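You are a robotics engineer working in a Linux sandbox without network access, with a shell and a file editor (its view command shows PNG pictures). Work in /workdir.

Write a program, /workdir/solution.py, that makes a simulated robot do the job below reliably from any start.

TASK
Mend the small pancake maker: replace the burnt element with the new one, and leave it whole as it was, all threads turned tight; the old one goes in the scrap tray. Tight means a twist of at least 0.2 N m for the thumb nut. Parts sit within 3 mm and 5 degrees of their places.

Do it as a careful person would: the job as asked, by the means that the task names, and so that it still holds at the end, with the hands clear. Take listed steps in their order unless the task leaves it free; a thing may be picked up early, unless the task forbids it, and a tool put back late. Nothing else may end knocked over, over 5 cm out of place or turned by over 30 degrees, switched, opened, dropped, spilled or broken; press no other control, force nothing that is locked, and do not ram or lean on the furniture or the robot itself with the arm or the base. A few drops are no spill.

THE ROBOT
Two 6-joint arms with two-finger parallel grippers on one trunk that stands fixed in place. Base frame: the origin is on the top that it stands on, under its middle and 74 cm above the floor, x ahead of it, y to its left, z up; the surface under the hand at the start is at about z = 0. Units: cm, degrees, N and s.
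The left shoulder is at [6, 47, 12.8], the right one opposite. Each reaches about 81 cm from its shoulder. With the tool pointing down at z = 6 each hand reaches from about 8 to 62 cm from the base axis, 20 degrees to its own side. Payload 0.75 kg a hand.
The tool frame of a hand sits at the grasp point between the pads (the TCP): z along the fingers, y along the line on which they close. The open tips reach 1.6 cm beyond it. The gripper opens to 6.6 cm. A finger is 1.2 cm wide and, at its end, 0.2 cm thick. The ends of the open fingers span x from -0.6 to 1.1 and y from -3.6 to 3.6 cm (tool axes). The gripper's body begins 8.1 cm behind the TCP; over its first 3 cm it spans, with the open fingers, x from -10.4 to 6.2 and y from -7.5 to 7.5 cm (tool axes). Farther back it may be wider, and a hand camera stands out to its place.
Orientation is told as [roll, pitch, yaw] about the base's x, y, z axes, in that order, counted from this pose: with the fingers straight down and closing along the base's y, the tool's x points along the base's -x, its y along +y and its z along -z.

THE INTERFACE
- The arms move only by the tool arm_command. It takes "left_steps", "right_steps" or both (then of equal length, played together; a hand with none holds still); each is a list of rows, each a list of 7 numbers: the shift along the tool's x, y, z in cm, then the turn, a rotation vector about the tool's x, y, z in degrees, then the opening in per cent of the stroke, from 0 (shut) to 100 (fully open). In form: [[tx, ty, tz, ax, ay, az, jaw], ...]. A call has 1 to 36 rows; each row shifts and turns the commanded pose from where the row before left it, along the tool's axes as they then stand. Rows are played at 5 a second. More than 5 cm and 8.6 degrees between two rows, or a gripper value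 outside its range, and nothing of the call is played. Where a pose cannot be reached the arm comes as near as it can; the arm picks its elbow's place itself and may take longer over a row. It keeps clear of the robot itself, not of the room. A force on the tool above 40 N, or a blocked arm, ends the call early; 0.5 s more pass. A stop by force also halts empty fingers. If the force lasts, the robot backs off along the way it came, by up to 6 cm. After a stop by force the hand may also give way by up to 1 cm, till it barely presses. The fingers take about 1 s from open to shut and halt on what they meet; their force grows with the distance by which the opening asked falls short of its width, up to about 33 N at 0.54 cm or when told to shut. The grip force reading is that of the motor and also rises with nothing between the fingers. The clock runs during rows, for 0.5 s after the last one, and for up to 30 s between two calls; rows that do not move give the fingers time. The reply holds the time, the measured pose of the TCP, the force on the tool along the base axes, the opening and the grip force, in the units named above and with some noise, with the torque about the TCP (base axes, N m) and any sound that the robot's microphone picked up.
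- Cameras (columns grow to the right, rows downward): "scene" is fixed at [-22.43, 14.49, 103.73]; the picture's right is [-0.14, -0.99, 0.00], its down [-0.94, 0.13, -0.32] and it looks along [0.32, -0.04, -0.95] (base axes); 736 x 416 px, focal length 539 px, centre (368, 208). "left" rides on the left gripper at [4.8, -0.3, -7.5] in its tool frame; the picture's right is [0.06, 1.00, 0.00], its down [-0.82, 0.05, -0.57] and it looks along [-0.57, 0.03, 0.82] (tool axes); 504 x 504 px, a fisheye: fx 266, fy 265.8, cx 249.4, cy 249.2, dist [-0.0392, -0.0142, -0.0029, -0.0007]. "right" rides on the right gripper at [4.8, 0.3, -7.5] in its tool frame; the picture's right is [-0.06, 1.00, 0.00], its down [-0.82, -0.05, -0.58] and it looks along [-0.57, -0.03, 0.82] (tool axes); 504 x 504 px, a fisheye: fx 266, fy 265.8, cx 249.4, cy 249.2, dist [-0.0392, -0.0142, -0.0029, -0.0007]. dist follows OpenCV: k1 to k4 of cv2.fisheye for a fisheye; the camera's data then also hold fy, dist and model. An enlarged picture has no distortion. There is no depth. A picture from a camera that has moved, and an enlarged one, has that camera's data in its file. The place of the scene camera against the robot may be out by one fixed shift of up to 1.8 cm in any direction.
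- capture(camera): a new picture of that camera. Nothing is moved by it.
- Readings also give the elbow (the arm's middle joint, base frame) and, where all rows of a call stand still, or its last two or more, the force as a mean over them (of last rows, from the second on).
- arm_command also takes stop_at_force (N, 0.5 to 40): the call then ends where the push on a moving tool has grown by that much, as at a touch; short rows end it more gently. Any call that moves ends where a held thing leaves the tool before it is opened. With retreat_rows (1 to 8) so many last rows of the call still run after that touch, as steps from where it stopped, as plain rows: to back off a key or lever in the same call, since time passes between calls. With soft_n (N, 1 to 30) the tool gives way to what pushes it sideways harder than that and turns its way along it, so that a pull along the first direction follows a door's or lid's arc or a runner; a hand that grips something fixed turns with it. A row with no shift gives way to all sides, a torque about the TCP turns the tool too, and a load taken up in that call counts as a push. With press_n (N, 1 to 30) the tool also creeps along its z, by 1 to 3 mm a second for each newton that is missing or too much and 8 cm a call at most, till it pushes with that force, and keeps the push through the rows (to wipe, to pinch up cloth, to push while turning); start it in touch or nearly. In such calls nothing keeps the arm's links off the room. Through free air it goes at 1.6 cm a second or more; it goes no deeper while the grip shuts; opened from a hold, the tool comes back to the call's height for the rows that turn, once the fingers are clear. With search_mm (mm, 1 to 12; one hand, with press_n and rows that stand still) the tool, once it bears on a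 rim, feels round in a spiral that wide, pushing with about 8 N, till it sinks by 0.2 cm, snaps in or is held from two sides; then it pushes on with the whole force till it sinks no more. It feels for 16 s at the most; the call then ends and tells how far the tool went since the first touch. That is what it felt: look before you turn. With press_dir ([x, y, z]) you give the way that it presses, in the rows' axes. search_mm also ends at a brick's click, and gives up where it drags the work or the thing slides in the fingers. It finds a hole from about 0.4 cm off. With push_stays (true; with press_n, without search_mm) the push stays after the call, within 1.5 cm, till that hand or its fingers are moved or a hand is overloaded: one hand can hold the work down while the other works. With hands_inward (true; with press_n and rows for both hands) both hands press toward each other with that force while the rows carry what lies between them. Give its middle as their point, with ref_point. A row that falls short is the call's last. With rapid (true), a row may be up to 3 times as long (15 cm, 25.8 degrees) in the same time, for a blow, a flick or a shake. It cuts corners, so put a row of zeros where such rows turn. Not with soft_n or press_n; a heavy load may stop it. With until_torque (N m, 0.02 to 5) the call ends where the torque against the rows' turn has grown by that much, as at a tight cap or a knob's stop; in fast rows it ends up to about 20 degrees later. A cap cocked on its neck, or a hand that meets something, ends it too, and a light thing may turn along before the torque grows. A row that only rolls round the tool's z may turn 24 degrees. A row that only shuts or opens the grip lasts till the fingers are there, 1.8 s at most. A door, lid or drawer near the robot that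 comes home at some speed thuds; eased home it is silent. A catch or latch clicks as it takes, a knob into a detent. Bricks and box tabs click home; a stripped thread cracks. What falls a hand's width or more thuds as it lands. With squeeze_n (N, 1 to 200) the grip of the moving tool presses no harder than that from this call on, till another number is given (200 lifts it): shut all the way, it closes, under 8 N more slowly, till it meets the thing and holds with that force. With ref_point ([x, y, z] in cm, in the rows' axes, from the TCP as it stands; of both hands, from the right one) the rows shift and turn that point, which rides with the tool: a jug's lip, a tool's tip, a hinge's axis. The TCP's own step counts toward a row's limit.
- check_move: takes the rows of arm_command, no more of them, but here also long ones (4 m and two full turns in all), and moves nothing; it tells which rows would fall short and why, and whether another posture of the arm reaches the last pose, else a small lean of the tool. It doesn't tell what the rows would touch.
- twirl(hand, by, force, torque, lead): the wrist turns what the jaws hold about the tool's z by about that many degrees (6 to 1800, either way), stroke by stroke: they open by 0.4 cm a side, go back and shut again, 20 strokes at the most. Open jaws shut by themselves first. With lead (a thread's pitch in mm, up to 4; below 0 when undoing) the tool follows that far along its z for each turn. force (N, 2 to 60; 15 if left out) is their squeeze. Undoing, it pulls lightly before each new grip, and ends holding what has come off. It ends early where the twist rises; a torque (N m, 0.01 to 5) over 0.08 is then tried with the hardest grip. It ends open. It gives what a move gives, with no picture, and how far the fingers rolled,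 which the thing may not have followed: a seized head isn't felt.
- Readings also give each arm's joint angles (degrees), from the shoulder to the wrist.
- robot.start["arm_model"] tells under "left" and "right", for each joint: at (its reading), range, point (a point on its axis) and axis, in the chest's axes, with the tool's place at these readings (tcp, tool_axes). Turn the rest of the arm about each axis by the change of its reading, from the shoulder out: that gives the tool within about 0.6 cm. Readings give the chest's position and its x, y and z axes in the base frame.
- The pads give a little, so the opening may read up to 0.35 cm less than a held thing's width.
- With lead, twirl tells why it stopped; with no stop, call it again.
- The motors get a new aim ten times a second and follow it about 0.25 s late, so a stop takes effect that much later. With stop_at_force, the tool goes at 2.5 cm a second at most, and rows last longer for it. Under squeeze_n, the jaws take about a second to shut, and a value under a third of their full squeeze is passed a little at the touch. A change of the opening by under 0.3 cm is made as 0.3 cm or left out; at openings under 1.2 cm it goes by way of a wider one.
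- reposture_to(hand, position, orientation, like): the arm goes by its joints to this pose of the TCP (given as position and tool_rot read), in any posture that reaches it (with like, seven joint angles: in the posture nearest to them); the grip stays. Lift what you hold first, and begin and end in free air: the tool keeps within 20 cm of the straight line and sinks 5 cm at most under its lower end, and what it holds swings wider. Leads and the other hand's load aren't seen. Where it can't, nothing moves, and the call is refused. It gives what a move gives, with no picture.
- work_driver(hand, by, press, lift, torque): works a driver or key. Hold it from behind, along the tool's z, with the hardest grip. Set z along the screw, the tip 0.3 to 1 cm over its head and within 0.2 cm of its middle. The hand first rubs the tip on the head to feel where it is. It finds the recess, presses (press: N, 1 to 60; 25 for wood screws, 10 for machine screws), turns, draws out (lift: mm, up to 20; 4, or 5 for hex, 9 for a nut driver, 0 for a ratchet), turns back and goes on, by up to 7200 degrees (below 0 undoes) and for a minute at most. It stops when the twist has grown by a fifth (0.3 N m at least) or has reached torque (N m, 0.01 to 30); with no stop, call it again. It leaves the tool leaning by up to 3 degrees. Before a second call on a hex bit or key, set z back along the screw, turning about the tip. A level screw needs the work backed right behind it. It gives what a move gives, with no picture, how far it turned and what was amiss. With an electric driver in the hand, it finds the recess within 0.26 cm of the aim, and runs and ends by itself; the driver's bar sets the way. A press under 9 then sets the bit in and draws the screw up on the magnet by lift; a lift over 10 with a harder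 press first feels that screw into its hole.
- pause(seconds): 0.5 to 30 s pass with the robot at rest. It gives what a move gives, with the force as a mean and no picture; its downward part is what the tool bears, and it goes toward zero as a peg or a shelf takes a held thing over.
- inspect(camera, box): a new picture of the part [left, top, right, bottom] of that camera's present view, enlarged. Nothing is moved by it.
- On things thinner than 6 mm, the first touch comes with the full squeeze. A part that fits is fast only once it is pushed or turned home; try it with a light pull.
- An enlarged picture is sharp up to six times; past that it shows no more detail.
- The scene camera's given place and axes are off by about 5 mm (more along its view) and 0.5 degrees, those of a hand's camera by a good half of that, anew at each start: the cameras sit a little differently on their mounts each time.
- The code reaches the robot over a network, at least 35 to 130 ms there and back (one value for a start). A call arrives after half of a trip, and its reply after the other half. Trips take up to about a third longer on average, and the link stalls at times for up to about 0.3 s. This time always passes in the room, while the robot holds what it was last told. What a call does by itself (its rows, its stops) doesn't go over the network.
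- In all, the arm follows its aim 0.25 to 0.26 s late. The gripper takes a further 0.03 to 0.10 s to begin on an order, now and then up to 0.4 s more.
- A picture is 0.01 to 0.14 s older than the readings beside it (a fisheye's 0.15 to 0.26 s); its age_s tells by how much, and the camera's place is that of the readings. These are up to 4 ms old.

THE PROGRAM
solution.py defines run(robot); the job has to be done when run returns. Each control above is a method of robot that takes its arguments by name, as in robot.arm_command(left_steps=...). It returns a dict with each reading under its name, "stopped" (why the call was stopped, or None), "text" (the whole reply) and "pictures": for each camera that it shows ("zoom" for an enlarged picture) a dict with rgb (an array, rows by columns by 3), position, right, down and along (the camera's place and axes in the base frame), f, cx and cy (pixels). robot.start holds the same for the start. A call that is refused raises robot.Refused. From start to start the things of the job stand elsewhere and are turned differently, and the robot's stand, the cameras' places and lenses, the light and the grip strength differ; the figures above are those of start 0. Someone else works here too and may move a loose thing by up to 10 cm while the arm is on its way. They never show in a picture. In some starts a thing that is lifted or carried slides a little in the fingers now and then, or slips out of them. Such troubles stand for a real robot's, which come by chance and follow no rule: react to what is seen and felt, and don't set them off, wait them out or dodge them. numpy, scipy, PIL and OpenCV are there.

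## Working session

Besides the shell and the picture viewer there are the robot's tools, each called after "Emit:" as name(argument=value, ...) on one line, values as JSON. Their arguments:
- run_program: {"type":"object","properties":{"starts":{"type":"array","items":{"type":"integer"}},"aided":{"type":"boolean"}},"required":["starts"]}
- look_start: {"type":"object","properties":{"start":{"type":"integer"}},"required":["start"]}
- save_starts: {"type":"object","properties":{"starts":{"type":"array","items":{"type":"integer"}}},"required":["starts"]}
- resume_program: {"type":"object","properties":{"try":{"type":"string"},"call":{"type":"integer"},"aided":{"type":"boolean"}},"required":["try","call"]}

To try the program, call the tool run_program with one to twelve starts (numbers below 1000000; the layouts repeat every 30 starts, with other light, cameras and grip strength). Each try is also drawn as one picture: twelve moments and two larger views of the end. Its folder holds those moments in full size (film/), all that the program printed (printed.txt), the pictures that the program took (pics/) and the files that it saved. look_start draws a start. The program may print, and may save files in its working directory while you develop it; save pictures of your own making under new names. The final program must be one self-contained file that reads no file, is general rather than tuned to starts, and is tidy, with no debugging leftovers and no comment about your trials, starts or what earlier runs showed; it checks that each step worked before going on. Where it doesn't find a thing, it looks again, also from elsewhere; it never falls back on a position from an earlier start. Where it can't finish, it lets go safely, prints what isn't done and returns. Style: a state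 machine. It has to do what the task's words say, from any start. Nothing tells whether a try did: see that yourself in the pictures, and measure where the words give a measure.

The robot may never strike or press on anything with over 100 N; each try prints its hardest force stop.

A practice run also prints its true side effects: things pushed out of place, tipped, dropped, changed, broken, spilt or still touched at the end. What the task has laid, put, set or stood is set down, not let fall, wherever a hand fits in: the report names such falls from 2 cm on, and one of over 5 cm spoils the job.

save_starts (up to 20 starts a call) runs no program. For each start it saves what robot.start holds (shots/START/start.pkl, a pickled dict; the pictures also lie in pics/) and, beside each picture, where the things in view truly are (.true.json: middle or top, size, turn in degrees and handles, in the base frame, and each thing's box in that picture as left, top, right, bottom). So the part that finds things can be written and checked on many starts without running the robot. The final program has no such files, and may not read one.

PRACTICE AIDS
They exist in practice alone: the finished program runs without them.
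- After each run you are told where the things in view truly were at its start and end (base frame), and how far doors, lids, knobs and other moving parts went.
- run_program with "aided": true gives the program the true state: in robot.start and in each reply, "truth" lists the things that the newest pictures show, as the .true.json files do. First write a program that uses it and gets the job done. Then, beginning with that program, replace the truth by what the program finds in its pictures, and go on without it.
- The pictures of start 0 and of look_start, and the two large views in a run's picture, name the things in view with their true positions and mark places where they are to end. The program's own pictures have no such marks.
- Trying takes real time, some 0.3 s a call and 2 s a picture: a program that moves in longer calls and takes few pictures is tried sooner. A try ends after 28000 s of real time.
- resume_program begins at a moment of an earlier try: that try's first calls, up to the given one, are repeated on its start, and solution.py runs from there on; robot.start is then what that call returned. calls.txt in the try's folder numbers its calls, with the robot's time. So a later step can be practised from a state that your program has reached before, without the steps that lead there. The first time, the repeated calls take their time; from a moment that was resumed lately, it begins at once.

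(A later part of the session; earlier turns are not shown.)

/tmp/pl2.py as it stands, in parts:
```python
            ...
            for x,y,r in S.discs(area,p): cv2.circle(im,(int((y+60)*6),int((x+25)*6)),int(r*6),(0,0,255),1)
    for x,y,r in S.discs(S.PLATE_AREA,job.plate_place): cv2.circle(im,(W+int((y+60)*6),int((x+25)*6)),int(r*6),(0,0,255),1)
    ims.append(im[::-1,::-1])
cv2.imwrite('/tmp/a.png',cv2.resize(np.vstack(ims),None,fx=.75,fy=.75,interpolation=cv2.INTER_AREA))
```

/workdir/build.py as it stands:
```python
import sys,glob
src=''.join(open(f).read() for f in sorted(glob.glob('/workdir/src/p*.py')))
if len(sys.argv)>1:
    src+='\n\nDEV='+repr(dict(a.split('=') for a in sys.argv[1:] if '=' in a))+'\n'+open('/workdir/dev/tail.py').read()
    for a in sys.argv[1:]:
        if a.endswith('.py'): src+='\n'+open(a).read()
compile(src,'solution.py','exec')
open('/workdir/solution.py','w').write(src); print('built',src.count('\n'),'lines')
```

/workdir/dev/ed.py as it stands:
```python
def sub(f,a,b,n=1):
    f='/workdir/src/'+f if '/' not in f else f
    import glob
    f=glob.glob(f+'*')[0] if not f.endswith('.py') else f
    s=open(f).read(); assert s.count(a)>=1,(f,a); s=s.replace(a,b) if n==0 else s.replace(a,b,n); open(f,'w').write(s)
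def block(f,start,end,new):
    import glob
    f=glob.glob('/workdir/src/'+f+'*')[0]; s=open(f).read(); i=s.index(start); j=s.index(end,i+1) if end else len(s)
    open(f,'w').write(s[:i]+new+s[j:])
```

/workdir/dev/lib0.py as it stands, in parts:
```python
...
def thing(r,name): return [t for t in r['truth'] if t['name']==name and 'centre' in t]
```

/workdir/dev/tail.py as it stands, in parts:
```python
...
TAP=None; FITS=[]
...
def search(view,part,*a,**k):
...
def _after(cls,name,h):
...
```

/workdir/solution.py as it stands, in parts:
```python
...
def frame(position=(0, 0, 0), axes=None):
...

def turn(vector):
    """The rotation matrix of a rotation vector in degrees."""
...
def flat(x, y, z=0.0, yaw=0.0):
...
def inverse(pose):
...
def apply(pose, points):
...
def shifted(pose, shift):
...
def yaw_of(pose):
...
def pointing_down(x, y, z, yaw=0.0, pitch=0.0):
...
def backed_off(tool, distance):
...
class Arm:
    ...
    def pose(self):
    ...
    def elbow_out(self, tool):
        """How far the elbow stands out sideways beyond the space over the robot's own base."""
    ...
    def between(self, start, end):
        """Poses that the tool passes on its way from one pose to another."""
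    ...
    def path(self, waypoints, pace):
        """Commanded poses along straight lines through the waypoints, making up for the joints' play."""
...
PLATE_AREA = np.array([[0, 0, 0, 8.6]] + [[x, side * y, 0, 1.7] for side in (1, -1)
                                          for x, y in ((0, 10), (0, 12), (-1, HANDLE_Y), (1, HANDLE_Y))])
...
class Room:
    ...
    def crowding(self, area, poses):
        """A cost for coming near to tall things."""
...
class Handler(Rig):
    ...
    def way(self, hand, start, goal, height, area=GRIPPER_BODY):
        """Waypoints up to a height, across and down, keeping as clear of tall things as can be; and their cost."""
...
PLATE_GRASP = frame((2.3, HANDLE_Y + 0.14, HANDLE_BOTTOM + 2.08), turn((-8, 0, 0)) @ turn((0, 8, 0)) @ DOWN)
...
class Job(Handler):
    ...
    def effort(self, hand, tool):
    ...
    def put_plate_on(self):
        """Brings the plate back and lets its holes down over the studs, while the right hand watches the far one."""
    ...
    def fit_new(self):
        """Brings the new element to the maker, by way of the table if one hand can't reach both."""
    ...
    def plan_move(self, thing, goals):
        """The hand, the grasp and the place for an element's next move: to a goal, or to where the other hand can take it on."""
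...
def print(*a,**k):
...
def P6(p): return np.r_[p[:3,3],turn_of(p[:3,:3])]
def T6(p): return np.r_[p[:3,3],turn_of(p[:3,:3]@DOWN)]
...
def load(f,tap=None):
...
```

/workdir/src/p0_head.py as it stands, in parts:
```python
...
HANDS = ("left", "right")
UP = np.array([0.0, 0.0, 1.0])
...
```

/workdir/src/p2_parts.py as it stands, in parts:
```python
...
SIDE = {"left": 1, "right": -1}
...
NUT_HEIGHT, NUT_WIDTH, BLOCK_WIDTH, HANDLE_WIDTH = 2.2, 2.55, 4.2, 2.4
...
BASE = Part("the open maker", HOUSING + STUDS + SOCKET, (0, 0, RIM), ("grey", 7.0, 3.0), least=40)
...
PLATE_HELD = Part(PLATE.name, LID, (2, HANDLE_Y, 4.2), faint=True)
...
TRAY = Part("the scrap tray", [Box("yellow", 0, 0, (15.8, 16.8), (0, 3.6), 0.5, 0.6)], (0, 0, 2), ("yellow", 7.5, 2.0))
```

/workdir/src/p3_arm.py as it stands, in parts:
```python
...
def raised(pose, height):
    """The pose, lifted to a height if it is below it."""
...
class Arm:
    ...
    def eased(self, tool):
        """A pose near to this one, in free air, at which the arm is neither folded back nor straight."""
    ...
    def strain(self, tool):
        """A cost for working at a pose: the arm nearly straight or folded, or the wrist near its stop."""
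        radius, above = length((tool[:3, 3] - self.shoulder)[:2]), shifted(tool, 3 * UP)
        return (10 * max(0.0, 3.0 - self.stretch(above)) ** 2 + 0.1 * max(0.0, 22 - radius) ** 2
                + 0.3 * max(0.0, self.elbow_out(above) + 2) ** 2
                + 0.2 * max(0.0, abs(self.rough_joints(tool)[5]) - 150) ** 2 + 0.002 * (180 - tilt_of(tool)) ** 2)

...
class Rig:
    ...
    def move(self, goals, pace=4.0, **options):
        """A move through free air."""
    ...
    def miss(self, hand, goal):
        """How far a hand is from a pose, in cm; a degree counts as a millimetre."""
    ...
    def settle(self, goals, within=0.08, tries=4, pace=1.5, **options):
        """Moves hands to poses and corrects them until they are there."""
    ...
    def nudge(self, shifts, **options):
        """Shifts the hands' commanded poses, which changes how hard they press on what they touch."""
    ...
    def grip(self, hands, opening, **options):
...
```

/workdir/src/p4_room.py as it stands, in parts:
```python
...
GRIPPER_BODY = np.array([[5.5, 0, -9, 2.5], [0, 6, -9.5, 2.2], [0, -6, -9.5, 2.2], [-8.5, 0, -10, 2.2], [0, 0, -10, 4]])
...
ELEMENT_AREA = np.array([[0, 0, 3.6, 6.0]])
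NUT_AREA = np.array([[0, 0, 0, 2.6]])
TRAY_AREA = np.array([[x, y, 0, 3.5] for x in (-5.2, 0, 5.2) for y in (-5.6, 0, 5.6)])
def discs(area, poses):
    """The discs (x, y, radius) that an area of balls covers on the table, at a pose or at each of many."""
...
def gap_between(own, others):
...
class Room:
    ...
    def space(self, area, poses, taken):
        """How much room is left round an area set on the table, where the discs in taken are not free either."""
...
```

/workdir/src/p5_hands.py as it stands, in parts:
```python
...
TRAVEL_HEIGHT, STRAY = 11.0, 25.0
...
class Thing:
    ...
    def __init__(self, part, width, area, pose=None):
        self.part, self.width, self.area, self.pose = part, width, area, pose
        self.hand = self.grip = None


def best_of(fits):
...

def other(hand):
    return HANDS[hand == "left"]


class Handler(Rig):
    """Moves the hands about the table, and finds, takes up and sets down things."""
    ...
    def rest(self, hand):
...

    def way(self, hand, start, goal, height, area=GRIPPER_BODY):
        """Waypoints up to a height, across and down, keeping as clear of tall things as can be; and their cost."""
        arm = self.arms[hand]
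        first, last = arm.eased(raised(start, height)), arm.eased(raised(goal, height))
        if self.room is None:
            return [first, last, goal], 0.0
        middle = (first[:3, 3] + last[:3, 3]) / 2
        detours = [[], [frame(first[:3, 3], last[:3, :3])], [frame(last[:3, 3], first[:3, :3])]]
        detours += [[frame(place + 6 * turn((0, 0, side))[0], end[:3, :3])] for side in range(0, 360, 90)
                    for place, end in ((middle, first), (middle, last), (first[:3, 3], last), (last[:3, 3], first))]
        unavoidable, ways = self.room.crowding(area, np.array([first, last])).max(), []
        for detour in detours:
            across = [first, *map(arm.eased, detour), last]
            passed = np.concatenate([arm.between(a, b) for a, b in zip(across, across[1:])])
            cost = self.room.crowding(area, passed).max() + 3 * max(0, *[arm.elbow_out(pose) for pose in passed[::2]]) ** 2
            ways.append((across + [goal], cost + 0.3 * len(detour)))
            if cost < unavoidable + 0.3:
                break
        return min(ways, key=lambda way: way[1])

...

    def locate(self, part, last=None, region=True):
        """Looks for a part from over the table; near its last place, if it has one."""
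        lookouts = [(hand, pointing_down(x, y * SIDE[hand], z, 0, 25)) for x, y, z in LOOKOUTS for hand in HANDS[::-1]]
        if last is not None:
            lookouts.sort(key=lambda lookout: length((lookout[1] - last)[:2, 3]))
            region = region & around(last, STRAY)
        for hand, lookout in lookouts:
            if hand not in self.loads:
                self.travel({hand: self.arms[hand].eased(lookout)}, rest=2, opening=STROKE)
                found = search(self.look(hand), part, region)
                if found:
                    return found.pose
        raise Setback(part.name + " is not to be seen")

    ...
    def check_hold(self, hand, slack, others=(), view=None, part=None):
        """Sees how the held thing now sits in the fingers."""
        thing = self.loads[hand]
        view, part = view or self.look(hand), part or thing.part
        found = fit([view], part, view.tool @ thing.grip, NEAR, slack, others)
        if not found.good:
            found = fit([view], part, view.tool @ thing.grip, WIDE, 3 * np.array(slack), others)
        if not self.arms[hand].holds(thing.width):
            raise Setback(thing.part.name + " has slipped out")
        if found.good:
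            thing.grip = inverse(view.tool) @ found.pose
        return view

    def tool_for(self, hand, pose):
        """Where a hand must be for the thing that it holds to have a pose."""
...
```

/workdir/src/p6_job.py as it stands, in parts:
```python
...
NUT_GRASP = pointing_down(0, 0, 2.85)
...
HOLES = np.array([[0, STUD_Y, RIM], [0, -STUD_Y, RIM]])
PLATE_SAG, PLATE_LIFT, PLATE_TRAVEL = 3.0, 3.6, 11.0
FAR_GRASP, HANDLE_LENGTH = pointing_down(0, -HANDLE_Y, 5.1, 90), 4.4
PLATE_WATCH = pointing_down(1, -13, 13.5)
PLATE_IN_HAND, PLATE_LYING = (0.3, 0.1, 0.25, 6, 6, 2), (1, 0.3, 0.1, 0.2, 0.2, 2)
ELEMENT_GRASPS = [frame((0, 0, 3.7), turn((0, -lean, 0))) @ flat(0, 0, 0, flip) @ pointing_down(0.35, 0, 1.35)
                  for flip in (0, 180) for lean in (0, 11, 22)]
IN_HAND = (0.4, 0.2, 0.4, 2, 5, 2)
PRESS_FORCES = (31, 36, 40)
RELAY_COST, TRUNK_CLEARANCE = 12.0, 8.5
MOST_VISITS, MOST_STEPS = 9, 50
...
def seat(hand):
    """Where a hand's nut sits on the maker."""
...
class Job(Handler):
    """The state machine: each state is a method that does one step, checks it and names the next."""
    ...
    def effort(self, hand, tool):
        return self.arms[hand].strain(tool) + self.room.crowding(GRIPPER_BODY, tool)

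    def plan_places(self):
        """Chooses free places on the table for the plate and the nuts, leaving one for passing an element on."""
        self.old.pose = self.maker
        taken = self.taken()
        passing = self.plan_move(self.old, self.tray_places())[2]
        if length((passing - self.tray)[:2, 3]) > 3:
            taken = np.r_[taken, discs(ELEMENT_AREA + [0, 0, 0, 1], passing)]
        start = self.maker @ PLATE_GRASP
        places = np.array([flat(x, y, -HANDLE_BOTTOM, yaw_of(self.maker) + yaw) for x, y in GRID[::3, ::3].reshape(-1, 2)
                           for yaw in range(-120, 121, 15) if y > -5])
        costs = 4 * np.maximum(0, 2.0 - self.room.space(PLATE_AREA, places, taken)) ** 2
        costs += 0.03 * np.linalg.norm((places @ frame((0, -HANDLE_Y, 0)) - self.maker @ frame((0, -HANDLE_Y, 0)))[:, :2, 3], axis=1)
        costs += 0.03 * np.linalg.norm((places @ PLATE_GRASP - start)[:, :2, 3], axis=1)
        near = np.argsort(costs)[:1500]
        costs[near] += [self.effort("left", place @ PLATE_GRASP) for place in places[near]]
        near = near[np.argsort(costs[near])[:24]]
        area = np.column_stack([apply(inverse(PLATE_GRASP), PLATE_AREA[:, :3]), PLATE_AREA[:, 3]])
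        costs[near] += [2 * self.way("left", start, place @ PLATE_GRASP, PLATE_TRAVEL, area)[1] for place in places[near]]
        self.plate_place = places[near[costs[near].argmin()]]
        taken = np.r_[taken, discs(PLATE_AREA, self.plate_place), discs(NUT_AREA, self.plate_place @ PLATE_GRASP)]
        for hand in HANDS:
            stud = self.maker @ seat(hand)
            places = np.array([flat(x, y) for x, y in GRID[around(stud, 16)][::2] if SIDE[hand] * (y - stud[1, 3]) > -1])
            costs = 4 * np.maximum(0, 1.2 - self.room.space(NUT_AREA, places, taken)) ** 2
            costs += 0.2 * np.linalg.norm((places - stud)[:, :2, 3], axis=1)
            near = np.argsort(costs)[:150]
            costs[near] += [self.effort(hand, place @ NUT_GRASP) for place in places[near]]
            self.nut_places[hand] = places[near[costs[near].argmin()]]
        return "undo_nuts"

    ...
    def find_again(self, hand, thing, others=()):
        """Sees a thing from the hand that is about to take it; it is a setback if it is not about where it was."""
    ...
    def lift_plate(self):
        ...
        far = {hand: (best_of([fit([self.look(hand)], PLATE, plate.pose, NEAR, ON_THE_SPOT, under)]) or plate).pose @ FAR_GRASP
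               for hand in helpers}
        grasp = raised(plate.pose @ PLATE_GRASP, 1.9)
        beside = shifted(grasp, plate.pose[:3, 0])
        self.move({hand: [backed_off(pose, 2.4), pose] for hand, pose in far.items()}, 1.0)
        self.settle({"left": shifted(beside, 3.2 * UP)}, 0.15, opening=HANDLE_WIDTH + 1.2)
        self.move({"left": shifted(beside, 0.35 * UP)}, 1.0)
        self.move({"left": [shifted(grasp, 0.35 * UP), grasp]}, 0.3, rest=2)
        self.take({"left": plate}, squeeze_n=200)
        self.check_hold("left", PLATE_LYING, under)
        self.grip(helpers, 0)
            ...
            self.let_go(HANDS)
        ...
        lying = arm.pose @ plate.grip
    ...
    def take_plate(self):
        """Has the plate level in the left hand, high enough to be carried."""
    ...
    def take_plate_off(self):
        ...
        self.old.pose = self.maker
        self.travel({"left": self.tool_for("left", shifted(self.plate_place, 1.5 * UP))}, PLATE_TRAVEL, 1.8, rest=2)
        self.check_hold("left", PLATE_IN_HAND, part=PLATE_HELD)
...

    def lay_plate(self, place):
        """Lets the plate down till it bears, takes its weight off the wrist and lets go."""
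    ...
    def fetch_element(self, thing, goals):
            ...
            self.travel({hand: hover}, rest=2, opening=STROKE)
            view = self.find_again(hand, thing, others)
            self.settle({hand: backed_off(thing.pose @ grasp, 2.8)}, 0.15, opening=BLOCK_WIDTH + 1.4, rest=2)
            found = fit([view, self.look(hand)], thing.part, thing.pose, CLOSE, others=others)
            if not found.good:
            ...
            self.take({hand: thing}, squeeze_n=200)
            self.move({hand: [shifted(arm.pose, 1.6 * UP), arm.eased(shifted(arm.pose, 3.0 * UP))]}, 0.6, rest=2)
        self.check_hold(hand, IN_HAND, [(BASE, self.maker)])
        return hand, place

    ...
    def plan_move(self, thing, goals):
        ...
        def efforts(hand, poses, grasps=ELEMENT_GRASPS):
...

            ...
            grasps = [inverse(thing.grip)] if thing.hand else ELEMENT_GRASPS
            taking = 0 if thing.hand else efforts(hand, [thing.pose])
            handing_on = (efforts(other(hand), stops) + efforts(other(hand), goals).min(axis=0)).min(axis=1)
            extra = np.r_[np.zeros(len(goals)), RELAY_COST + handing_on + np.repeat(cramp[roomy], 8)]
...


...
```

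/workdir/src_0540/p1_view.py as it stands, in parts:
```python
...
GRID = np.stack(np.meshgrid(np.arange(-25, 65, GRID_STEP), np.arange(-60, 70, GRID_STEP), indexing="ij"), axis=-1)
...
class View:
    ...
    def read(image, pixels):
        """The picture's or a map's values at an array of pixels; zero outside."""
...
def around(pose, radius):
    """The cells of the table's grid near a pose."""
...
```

View /tmp/a.png

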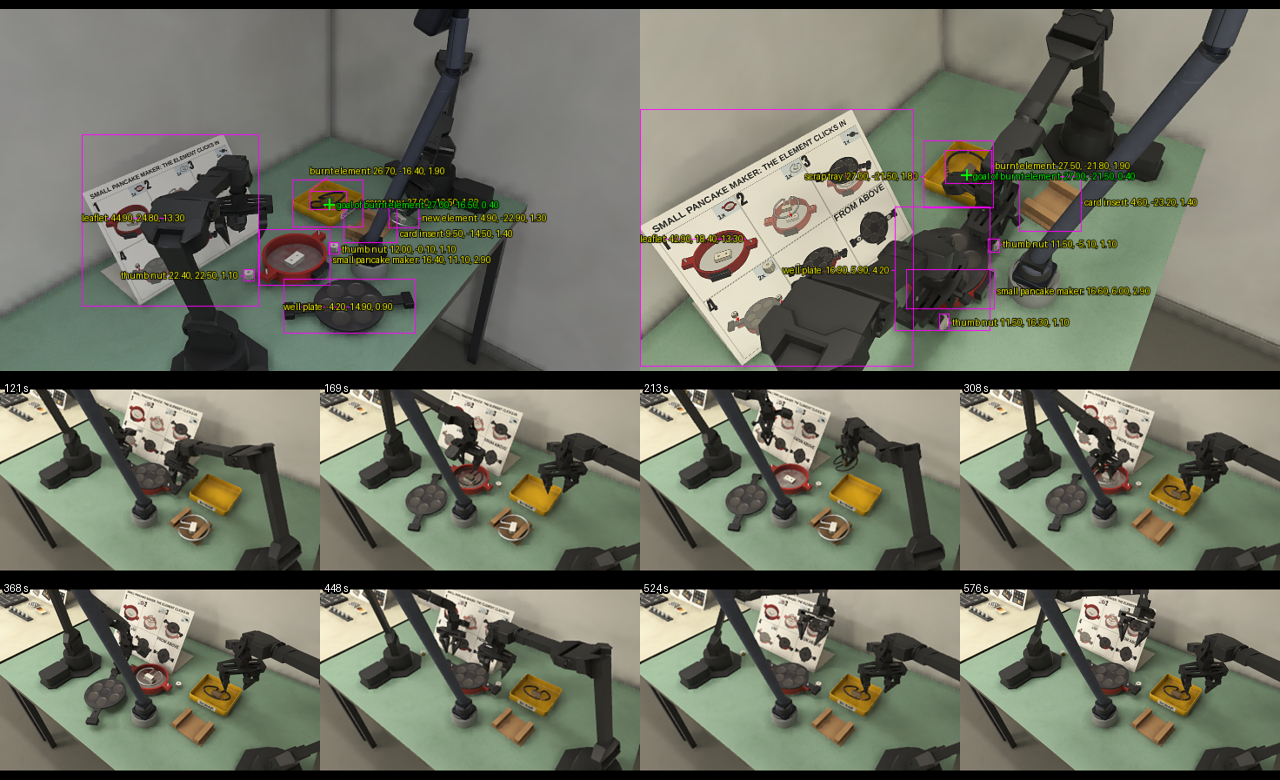

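```bash
cd /workdir; cat > /tmp/pl3.py <<'EOF'
import sys,glob,time; sys.path.insert(0,'/workdir')
import os; os.chdir('/tmp')
import solution as S, numpy as np, cv2
S.print=lambda *a:0
class T: n=0;t=0;truth={}
S.TAP=T()
corn=np.array([[x,-15.6,0] for x in(-2.2,0,2.2)]+[[8.6*np.cos(a),8.6*np.sin(a),0] for a in np.arange(0,6.3,.3)])
for s in (140,145,127,102,120):
    f=sorted(glob.glob(f'/workdir/runs/049_start{s}/ck_*put_plate_on.pkl'))[0]
    job,state=S.load(f); G=S.PLATE_GRASP@np.eye(4); arm=job.arms['left']
    area=np.r_[S.GRIPPER_BODY,np.column_stack([S.apply(S.inverse(G),S.PLATE_AREA[:,:3]),S.PLATE_AREA[:,3]])]
    for nm,a,b in (('out',S.shifted(job.maker,3.6*S.UP),S.shifted(job.plate_place,1.5*S.UP)),('back',S.shifted(job.plate_place,6.9*S.UP),job.maker@S.frame((2,0,3.6)))):
        w,c=job.way('left',a@G,b@G,11,area)
        ps=np.concatenate([arm.between(p,q) for p,q in zip(w[:-2],w[1:-1])])
        d=[np.linalg.norm(S.apply(p@S.inverse(G),corn)[:,:2],axis=1).min() for p in ps]; k=np.argmin(d)
        print(s,nm,'cost %.1f'%c,'ends',job.room.crowding(area,np.array([w[0],w[-2]])),[S.T6(p)[[0,1,5]].round().tolist() for p in w[:-1]],'min %.1f'%d[k],'at yaw',round(S.yaw_of(ps[k]@S.inverse(G))))
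EOF
python3 /tmp/pl3.py; ls runs/049_start145/film | head -20; grep -h "PLATE_HELD" runs/049_start1{02,20,23,28,27}/log.txt | cut -c1-90 | awk 'NR<0'
```

```text
140 out cost 10.5 ends [10.24  0.  ] [[19.0, 26.0, -0.0], [19.0, 32.0, -60.0], [11.0, 23.0, -60.0]] min 4.0 at yaw -25
140 back cost 32.8 ends [ 0.   32.49] [[11.0, 23.0, -60.0], [21.0, 26.0, -60.0], [21.0, 26.0, -0.0]] min 3.1 at yaw -30
145 out cost 2.3 ends [0.04 0.  ] [[24.0, 20.0, -1.0], [23.0, 29.0, -61.0], [22.0, 25.0, -61.0]] min 4.2 at yaw -36
145 back cost 5.1 ends [0.   4.84] [[22.0, 25.0, -61.0], [24.0, 29.0, -61.0], [26.0, 20.0, -1.0]] min 5.2 at yaw -36
127 out cost 1.5 ends [0. 0.] [[18.0, 20.0, 0.0], [21.0, 30.0, 0.0], [18.0, 27.0, -75.0]] min 4.6 at yaw -37
127 back cost 1.5 ends [0.   0.04] [[18.0, 27.0, -75.0], [21.0, 30.0, 0.0], [20.0, 20.0, 0.0]] min 4.6 at yaw -37
102 out cost 1.4 ends [1.44 0.  ] [[33.0, 20.0, -0.0], [31.0, 25.0, -61.0]] min 8.9 at yaw -45
102 back cost 10.2 ends [ 0.   10.24] [[31.0, 25.0, -61.0], [35.0, 20.0, -0.0]] min 9.3 at yaw -45
120 out cost 0.0 ends [0.04 0.  ] [[29.0, 26.0, -1.0], [26.0, 31.0, -61.0]] min 9.4 at yaw -35
120 back cost 4.8 ends [0.   4.84] [[26.0, 31.0, -61.0], [31.0, 26.0, -1.0]] min 10.0 at yaw -35
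00_0s.png
01_28s.png
02_53s.png
03_89s.png
04_113s.png
05_157s.png
06_199s.png
07_261s.png
08_309s.png
09_407s.png
10_455s.png
11_531s.png
```

```bash
cd /workdir; cat > /tmp/pl4.py <<'EOF'
import sys,glob,time; sys.path.insert(0,'/workdir')
import os; os.chdir('/tmp')
import solution as S, numpy as np, cv2
S.print=lambda *a:0
class T: n=0;t=0;truth={}
S.TAP=T()
for f in ['049_start101/ck_124_fit_new.pkl']+[sorted(glob.glob(f'/workdir/runs/049_start{s}/ck_*fit_new.pkl'))[0][14:] for s in (127,123,140)]:
    job,state=S.load('/workdir/runs/'+f); a=job.arms['right']; print(f,S.P6(job.new.pose), 'shoulder',a.shoulder)
    for flip in (0,180):
        o=[]
        for lean in (-22,-11,0,11,22,33):
            g=job.new.pose@S.frame((0,0,3.7),S.turn((0,-lean,0)))@S.flat(0,0,0,flip)@S.pointing_down(.35,0,1.35)
            o.append(f'{lean}: e{a.elbow_out(g):.1f}/{a.elbow_out(S.backed_off(g,2.8)):.1f} c{job.effort("right",g):.0f}')
        print('  ',flip,*o)
    print('   plan',S.T6(job.plan_move(job.new,[job.maker])[1]))
EOF
python3 /tmp/pl4.py; grep -B3 "tray is not" runs/049_start145/log.txt | cut -c1-140;  grep "fit TRAY" runs/049_*/log.txt | cut -c10-150
```

```text
049_start101/ck_124_fit_new.pkl [  5.18 -22.02  -1.47  11.39 -18.15  64.89] shoulder [  6.   -46.99  12.79]
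   0 -22: e-5.4/-3.3 c0 -11: e-2.1/0.6 c2 0: e0.3/3.6 c9 11: e1.1/4.7 c14 22: e-0.5/2.9 c13 33: e-4.4/-1.5 c7
   180 -22: e-4.8/-2.7 c1 -11: e-1.6/1.2 c3 0: e0.5/3.9 c10 11: e1.0/4.6 c14 22: e-1.0/2.3 c12 33: e-5.2/-2.3 c6
   plan [0.35 0.   5.05 0.   0.   0.  ]
049_start127/ck_102_fit_new.pkl [  3.89 -23.53  -1.05  -1.61  -1.18 -14.55] shoulder [  6.02 -47.    12.79]
   0 -22: e-4.2/-2.1 c10 -11: e-3.6/-1.4 c5 0: e-4.3/-2.3 c0 11: e-6.1/-4.5 c0 22: e-8.6/-7.4 c1 33: e-11.3/-10.4 c2
   180 -22: e-4.0/-1.9 c8 -11: e-3.6/-1.5 c4 0: e-4.6/-2.6 c0 11: e-6.5/-4.9 c0 22: e-9.0/-7.8 c1 33: e-11.7/-10.8 c2
   plan [ -0.35   0.     5.05   0.     0.   180.  ]
049_start123/ck_100_fit_new.pkl [ 11.03 -27.83  -1.58  18.53  16.86 -98.3 ] shoulder [  5.97 -47.01  12.8 ]
   0 -22: e10.2/6.9 c160 -11: e11.5/15.5 c181 0: e9.0/12.9 c175 11: e5.4/8.5 c156 22: e1.2/3.6 c135 33: e-3.3/-1.6 c121
   180 -22: e11.0/10.3 c129 -11: e11.2/15.4 c111 0: e8.5/12.3 c76 11: e4.7/7.8 c33 22: e0.4/2.8 c10 33: e-4.1/-2.4 c2
   plan [ -0.83   0.     4.82 -34.35  -0.   176.69]
049_start140/ck_121_fit_new.pkl [  6.04 -18.48  -1.36  -1.81   3.52 110.22] shoulder [  6.01 -47.01  12.79]
   0 -22: e-17.1/-16.6 c4 -11: e-13.5/-12.5 c0 0: e-10.1/-8.4 c0 11: e-6.8/-4.5 c0 22: e-4.2/-1.2 c1 33: e-2.7/1.0 c3
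   180 -22: e-16.5/-16.0 c34 -11: e-12.9/-11.9 c25 0: e-9.5/-7.8 c16 11: e-6.3/-4.0 c8 22: e-3.9/-0.8 c2 33: e-2.6/1.2 c4
   plan [ -0.83   0.     4.82 -34.35  -0.   176.69]
   (101) search TRAY: none
   (103) search TRAY: none
   (105) search TRAY: none
scrap_old: the scrap tray is not to be seen
start101/log.txt:   (112) fit TRAY: [ 26.78 -17.03   0.16  -0.54  -0.14  -1.89] mid [ 26.77 -17.01   2.16] share 1.00 n 59
start102/log.txt:   (96) fit TRAY: [ 40.65 -21.82   0.06   0.2    0.28 179.7 ] mid [ 40.65 -21.81   2.05] share 1.00 n 65
start120/log.txt:   (115) fit TRAY: [ 37.29 -16.1    0.36  -0.61  -0.29  -1.05] mid [ 37.28 -16.07   2.36] share 0.98 n 57
start123/log.txt:   (94) fit TRAY: [ 41.89 -31.98   0.29  -0.    -0.09  -0.23] mid [ 41.88 -31.98   2.29] share 1.00 n 27 BAD
start127/log.txt:   (96) fit TRAY: [ 26.32 -21.77   0.12  -0.06  -0.07 179.87] mid [ 26.32 -21.77   2.12] share 1.00 n 26 BAD
start128/log.txt:   (109) fit TRAY: [ 37.12 -27.07   0.24   0.14   0.02 179.74] mid [ 37.12 -27.07   2.24] share 1.00 n 26 BAD
start140/log.txt:   (115) fit TRAY: [ 27.22 -16.28   0.1   -0.21   0.08   0.71] mid [ 27.22 -16.27   2.1 ] share 1.00 n 65
start145/log.txt:   (93) fit TRAY: [ 32.36 -21.71   0.3   -0.03   0.09  -0.54] mid [ 32.36 -21.7    2.3 ] share 1.00 n 27 BAD
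start145/log.txt:   (112) fit TRAY: [ 32.36 -21.74   0.31  -0.03   0.03  -0.58] mid [ 32.36 -21.74   2.31] share 1.00 n 24 BAD
```

```bash
cd /workdir; cat > /tmp/e.py <<'EOF'
import sys,re,glob; sys.path.insert(0,'/workdir/dev')
from ed import *
block('p5','    def way(self','    def locate(','''    def way(self, hand, start, goal, height, load=None):
        """Waypoints up to a height, across and down, keeping the hand and its load clear of tall things; and their cost."""
        arm = self.arms[hand]
        first, last = arm.eased(raised(start, height)), arm.eased(raised(goal, height))
        if self.room is None:
            return [first, last, goal], 0.0

        def crowding(poses):
            cost = self.room.crowding(GRIPPER_BODY, poses).max()
            return cost if load is None else 0.3 * cost + 2 * self.room.crowding(load, poses).max()

        detours = [[], [frame(first[:3, 3], last[:3, :3])], [frame(last[:3, 3], first[:3, :3])]]
        for aside in (6 * turn((0, 0, side))[0] for side in range(0, 360, 90)):
            detours += [[frame((first[:3, 3] + last[:3, 3]) / 2 + aside, end[:3, :3])] for end in (first, last)]
            detours += [[frame(pivot[:3, 3] + aside, end[:3, :3]) for end in (first, last)] for pivot in (first, last)]
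        unavoidable, ways = crowding(np.array([first, last])), []
        for detour in detours:
            across = [first, *map(arm.eased, detour), last]
            passed = np.concatenate([arm.between(a, b) for a, b in zip(across, across[1:])])
            cost = crowding(passed) + 3 * max(0, *[arm.elbow_out(pose) for pose in passed[::2]]) ** 2
            ways.append((across + [goal], cost + 0.3 * len(detour)))
            if cost < unavoidable + 0.3:
                break
        return min(ways, key=lambda way: way[1])

    def travel(self, goals, height=TRAVEL_HEIGHT, pace=4.0, **options):
        """Takes hands, with what they hold, over the low things to poses; an idle hand makes way first."""
        for hand in HANDS:
            if hand not in goals and hand not in self.loads and self.miss(hand, self.rest(hand)) > 5.0:
                self.move({hand: self.way(hand, self.arms[hand].pose, self.rest(hand), TRAVEL_HEIGHT)[0]}, rest=0)
        routes = {}
        for hand, goal in goals.items():
            load = carried(self.loads[hand].area, self.loads[hand].grip) if hand in self.loads else None
            routes[hand] = self.way(hand, self.arms[hand].pose, goal, height, load)[0] if self.miss(hand, goal) > 2.0 else [goal]
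        self.move(routes, pace, **options)

''')
sub('p5','def other(hand):','''def carried(area, grip):
    """An area of balls in the axes of the tool that holds it."""
    return np.column_stack([apply(grip, area[:, :3]), area[:, 3]])


def other(hand):''')
sub('p5','        self.hand = self.grip = None\n','        self.hand = self.grip = None\n        self.tried = []\n')
sub('p5','''            if hand not in self.loads:
                self.travel({hand: self.arms[hand].eased(lookout)}''','''            if hand not in self.loads and (self.room is None or lookout[0, 3] < 20 or self.room.crowding(GRIPPER_BODY, lookout) < 20):
                self.travel({hand: self.arms[hand].eased(lookout)}''')
sub('p4','NUT_AREA = np.array([[0, 0, 0, 2.6]])','NUT_AREA = np.array([[0, 0, 0, 2.4], [0, 2.8, 0, 1.7], [0, -2.8, 0, 1.7]])')
sub('p6','''        return self.arms[hand].strain(tool) + self.room.crowding(GRIPPER_BODY, tool)
''','''        """A cost for a hand to work at a pose."""
        lowest = (apply(tool, GRIPPER_BODY[:, :3])[:, 2] - GRIPPER_BODY[:, 3]).min()
        return self.arms[hand].strain(tool) + self.room.crowding(GRIPPER_BODY, tool) + 2 * max(0.0, 6.0 - lowest) ** 2
''')
sub('p3','+ 0.3 * max(0.0, self.elbow_out(above) + 2) ** 2','+ 0.6 * max(0.0, self.elbow_out(above) + 1.5) ** 2')
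block('p6','        area = np.column_stack([apply(inverse(PLATE_GRASP)','        return "undo_nuts"','''        load = carried(PLATE_AREA, inverse(PLATE_GRASP))
        ways = [self.way("left", start, place @ PLATE_GRASP, PLATE_TRAVEL, load) for place in places[near]]
        best = np.argmin(costs[near] + [cost for _, cost in ways])
        self.plate_place, route = places[near[best]], ways[best][0]
        swept = np.vstack([discs(load, pose) for a, b in zip(route, route[1:]) for pose in self.arms["left"].between(a, b)[::3]])
        taken = np.r_[taken, discs(PLATE_AREA, self.plate_place), discs(NUT_AREA, self.plate_place @ PLATE_GRASP)]
        for hand in HANDS:
            stud = self.maker @ seat(hand)
            places = np.array([flat(x, y) for x, y in GRID[around(stud, 20)][::2] if SIDE[hand] * (y - stud[1, 3]) > -3])
            costs = 6 * np.maximum(0, 1.2 - self.room.space(NUT_AREA, places, taken)) ** 2
            costs += 0.15 * np.linalg.norm((places - stud)[:, :2, 3], axis=1)
            costs += 0.7 * np.clip(3 - gap_between(discs(NUT_AREA[:1], places), swept), 0, 6)
            near = np.argsort(costs)[:400]
            costs[near] += [self.effort(hand, place @ NUT_GRASP) for place in places[near]]
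            self.nut_places[hand] = places[near[costs[near].argmin()]]
''')
sub('p6','for lean in (0, 11, 22)]','for lean in (0, 11, 22, -11, -22, 33)]')
sub('p6','''            taking = 0 if thing.hand else efforts(hand, [thing.pose])
''','''            failures = [sum(who == hand and how is grasp for who, how in thing.tried) for grasp in grasps]
            taking = 0 if thing.hand else efforts(hand, [thing.pose]) + RETRY_COST * np.array(failures)
''')
sub('p6','RELAY_COST, TRUNK_CLEARANCE = 12.0, 8.5','RELAY_COST, RETRY_COST, TRUNK_CLEARANCE = 12.0, 8.0, 8.5')
sub('p6','''            view = self.find_again(hand, thing, others)
            self.settle({hand: backed_off(thing.pose @ grasp, 2.8)}''','''            view = self.find_again(hand, thing, others)
            thing.tried.append((hand, grasp))
            self.settle({hand: backed_off(thing.pose @ grasp, 2.8)}''')
sub('p6','''3.0 * UP))]}, 0.6, rest=2)
''','''3.0 * UP))]}, 0.6, rest=2)
            thing.tried.clear()
''')
sub('p6','''        if not found.good:
            found = search(view, TRAY, around(self.tray, 14))''','''        if found.share < 0.7 or found.count < 12:
            found = search(view, TRAY, around(self.tray, 14))''')
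sub('p6','PLATE_SAG, PLATE_LIFT, PLATE_TRAVEL = 3.0, 3.6, 11.0','PLATE_SAG, PLATE_LIFT, PLATE_TRAVEL, PLATE_PACE, PLATE_PUSH = 3.0, 3.6, 10.3, 1.0, 0.25')
sub('p6','PLATE_TRAVEL, 1.8, rest=2)','PLATE_TRAVEL, PLATE_PACE, rest=2)',0)
sub('p6','PLATE_WATCH = pointing_down(1, -13, 13.5)','PLATE_WATCH = pointing_down(1, -13, 14.0)')
sub('p6','''        self.take({"left": plate}, squeeze_n=200)
''','''        self.grip(["left"], HANDLE_WIDTH + 0.6)
        self.nudge({"left": -PLATE_PUSH * UP})
        self.take({"left": plate}, squeeze_n=200)
''')
EOF
python3 /tmp/e.py
cat > /tmp/t.py <<'EOF'
_ppo=Job.put_plate_on
def G(job,tag): a=job.arms['left']; print('GRIP',tag,T6(inverse(job.plate.grip)),a.opening,TAP.last['left_grip_force'],'Fz',a.force[2])
_take=Handler.take
def take(s,things,**k):
    if s.plate in things.values(): print('BEFORE',T6(s.arms['left'].pose)[2],s.arms['left'].force[2])
    _take(s,things,**k)
Handler.take=take
_after(Job,'take_plate',lambda s,r: G(s,'lifted'))
def ppo(job):
    global PLATE_PACE,PLATE_PUSH
    job.cyc=getattr(job,'cyc',0)
    while job.cyc<3 and not job.plate.hand:
        PLATE_PACE,PLATE_PUSH=[(1.8,0.001),(1.8,.25),(1.0,0.001)][job.cyc]; job.cyc+=1; print('CYCLE',job.cyc,PLATE_PACE,PLATE_PUSH)
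        job.take_plate()
        job.travel({'left':job.tool_for('left',job.maker@frame((2.0,0,PLATE_LIFT)))},PLATE_TRAVEL,PLATE_PACE,rest=2)
        job.check_hold('left',PLATE_IN_HAND,[(BASE,job.maker)],part=PLATE_HELD); G(job,'there')
        job.travel({'left':job.tool_for('left',shifted(job.plate_place,1.5*UP))},PLATE_TRAVEL,PLATE_PACE,rest=2)
        job.check_hold('left',PLATE_IN_HAND,part=PLATE_HELD); G(job,'back')
        job.lay_plate(job.plate_place)
    PLATE_PACE,PLATE_PUSH=1.0,.25; print('CYCLE 4')
    return _ppo(job)
Job.put_plate_on=ppo
EOF
python3 build.py rec=7 real=1500 /tmp/t.py
python3 - <<'EOF'
s=open('/tmp/pl2.py').read()
s=s.replace("job,state=S.load(f);","job,state=S.load(f); [setattr(t,'tried',[]) for t in (job.old,job.new)];")
s=s.replace("    for x,y,r in S.discs(S.PLATE_AREA,job.plate_place)","    for p in job.nut_places.values():\n        for x,y,r in S.discs(S.NUT_AREA,p): [cv2.circle(im,(k+int((y+60)*6),int((x+25)*6)),int(r*6),(255,255,255),1) for k in(0,W)]\n    for x,y,r in S.discs(S.PLATE_AREA,job.plate_place)")
s=s.replace("ims.append(im[::-1,::-1])","ims.append(im[::-1,::-1][:,:W][60:500,100:620] if 0 else im[::-1,::-1][60:500,W+100:W+620])").replace("np.vstack(ims)","np.vstack([np.hstack(ims[:3]),np.hstack(ims[3:])])")
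open('/tmp/pl2.py','w').write(s)
EOF
python3 /tmp/pl2.py /workdir/runs/049_start1{40,45,27,01,02,20}/ck_*plan_places.pkl
```

```text
built 1866 lines
_start140/ck_016_plan_places.pkl [ -2.5   18.    -3.3    0.     0.   -59.35] cost 8.80246263754544 5 8.2
_start145/ck_016_plan_places.pkl [  8.   22.5  -3.3   0.    0.  -60.5] cost 0.4470048059295342 4 7.0
_start127/ck_016_plan_places.pkl [  2.    22.5   -3.3    0.     0.   -59.92] cost 1.6929040999476919 5 8.4
_start101/ck_016_plan_places.pkl [ -2.5   18.    -3.3    0.     0.   -61.15] cost 0.6 5 8.1
_start102/ck_016_plan_places.pkl [ 17.    19.5   -3.3    0.     0.   -60.23] cost 0.8670000000000001 3 3.7
_start120/ck_016_plan_places.pkl [ 12.5   25.5   -3.3    0.     0.   -60.23] cost 0.012000000000000021 3 3.7
```

View /tmp/a.png

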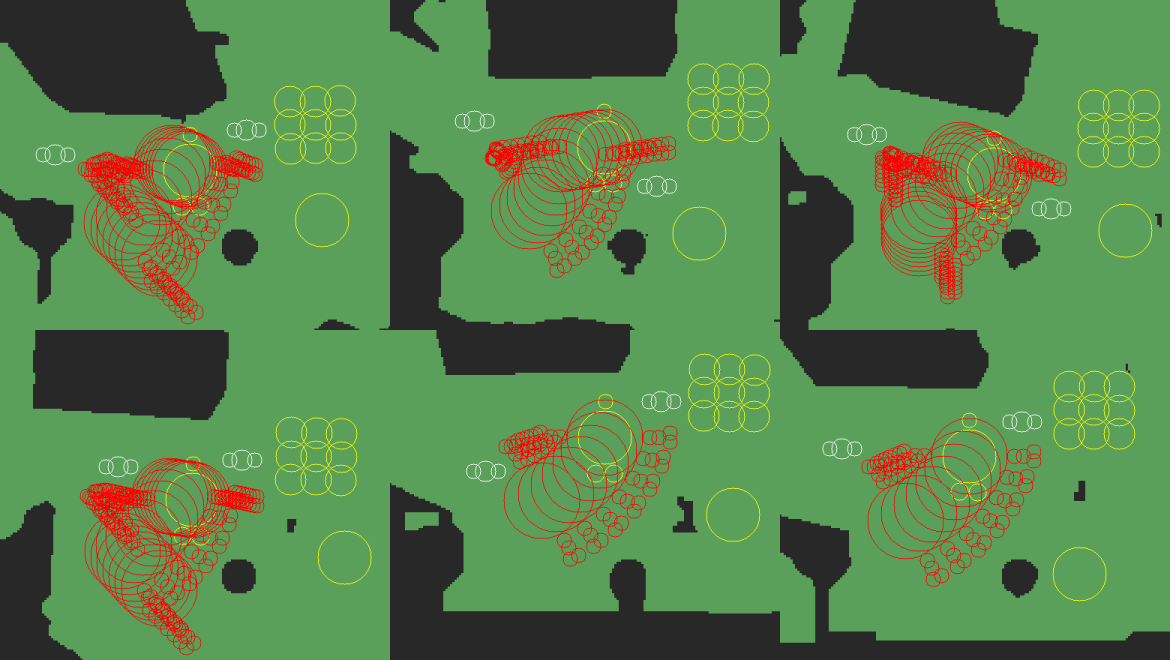

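```bash
cd /workdir; ls; wc -l solution.py src/*.py; cat /tmp/t.py
```

```text
build.py
dev
mont.py
pics
runs
shots
show.sh
solution.py
src
src_0540
start0
sumr.sh
survey.py
  1866 solution.py
    84 src/p0_head.py
   378 src/p1_view.py
    55 src/p2_parts.py
   290 src/p3_arm.py
    61 src/p4_room.py
   151 src/p5_hands.py
   694 src/p6_job.py
  3579 total
_ppo=Job.put_plate_on
def G(job,tag): a=job.arms['left']; print('GRIP',tag,T6(inverse(job.plate.grip)),a.opening,TAP.last['left_grip_force'],'Fz',a.force[2])
_take=Handler.take
def take(s,things,**k):
    if s.plate in things.values(): print('BEFORE',T6(s.arms['left'].pose)[2],s.arms['left'].force[2])
    _take(s,things,**k)
Handler.take=take
_after(Job,'take_plate',lambda s,r: G(s,'lifted'))
def ppo(job):
    global PLATE_PACE,PLATE_PUSH
    job.cyc=getattr(job,'cyc',0)
    while job.cyc<3 and not job.plate.hand:
        PLATE_PACE,PLATE_PUSH=[(1.8,0.001),(1.8,.25),(1.0,0.001)][job.cyc]; job.cyc+=1; print('CYCLE',job.cyc,PLATE_PACE,PLATE_PUSH)
        job.take_plate()
        job.travel({'left':job.tool_for('left',job.maker@frame((2.0,0,PLATE_LIFT)))},PLATE_TRAVEL,PLATE_PACE,rest=2)
        job.check_hold('left',PLATE_IN_HAND,[(BASE,job.maker)],part=PLATE_HELD); G(job,'there')
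        job.travel({'left':job.tool_for('left',shifted(job.plate_place,1.5*UP))},PLATE_TRAVEL,PLATE_PACE,rest=2)
        job.check_hold('left',PLATE_IN_HAND,part=PLATE_HELD); G(job,'back')
        job.lay_plate(job.plate_place)
    PLATE_PACE,PLATE_PUSH=1.0,.25; print('CYCLE 4')
    return _ppo(job)
Job.put_plate_on=ppo
```

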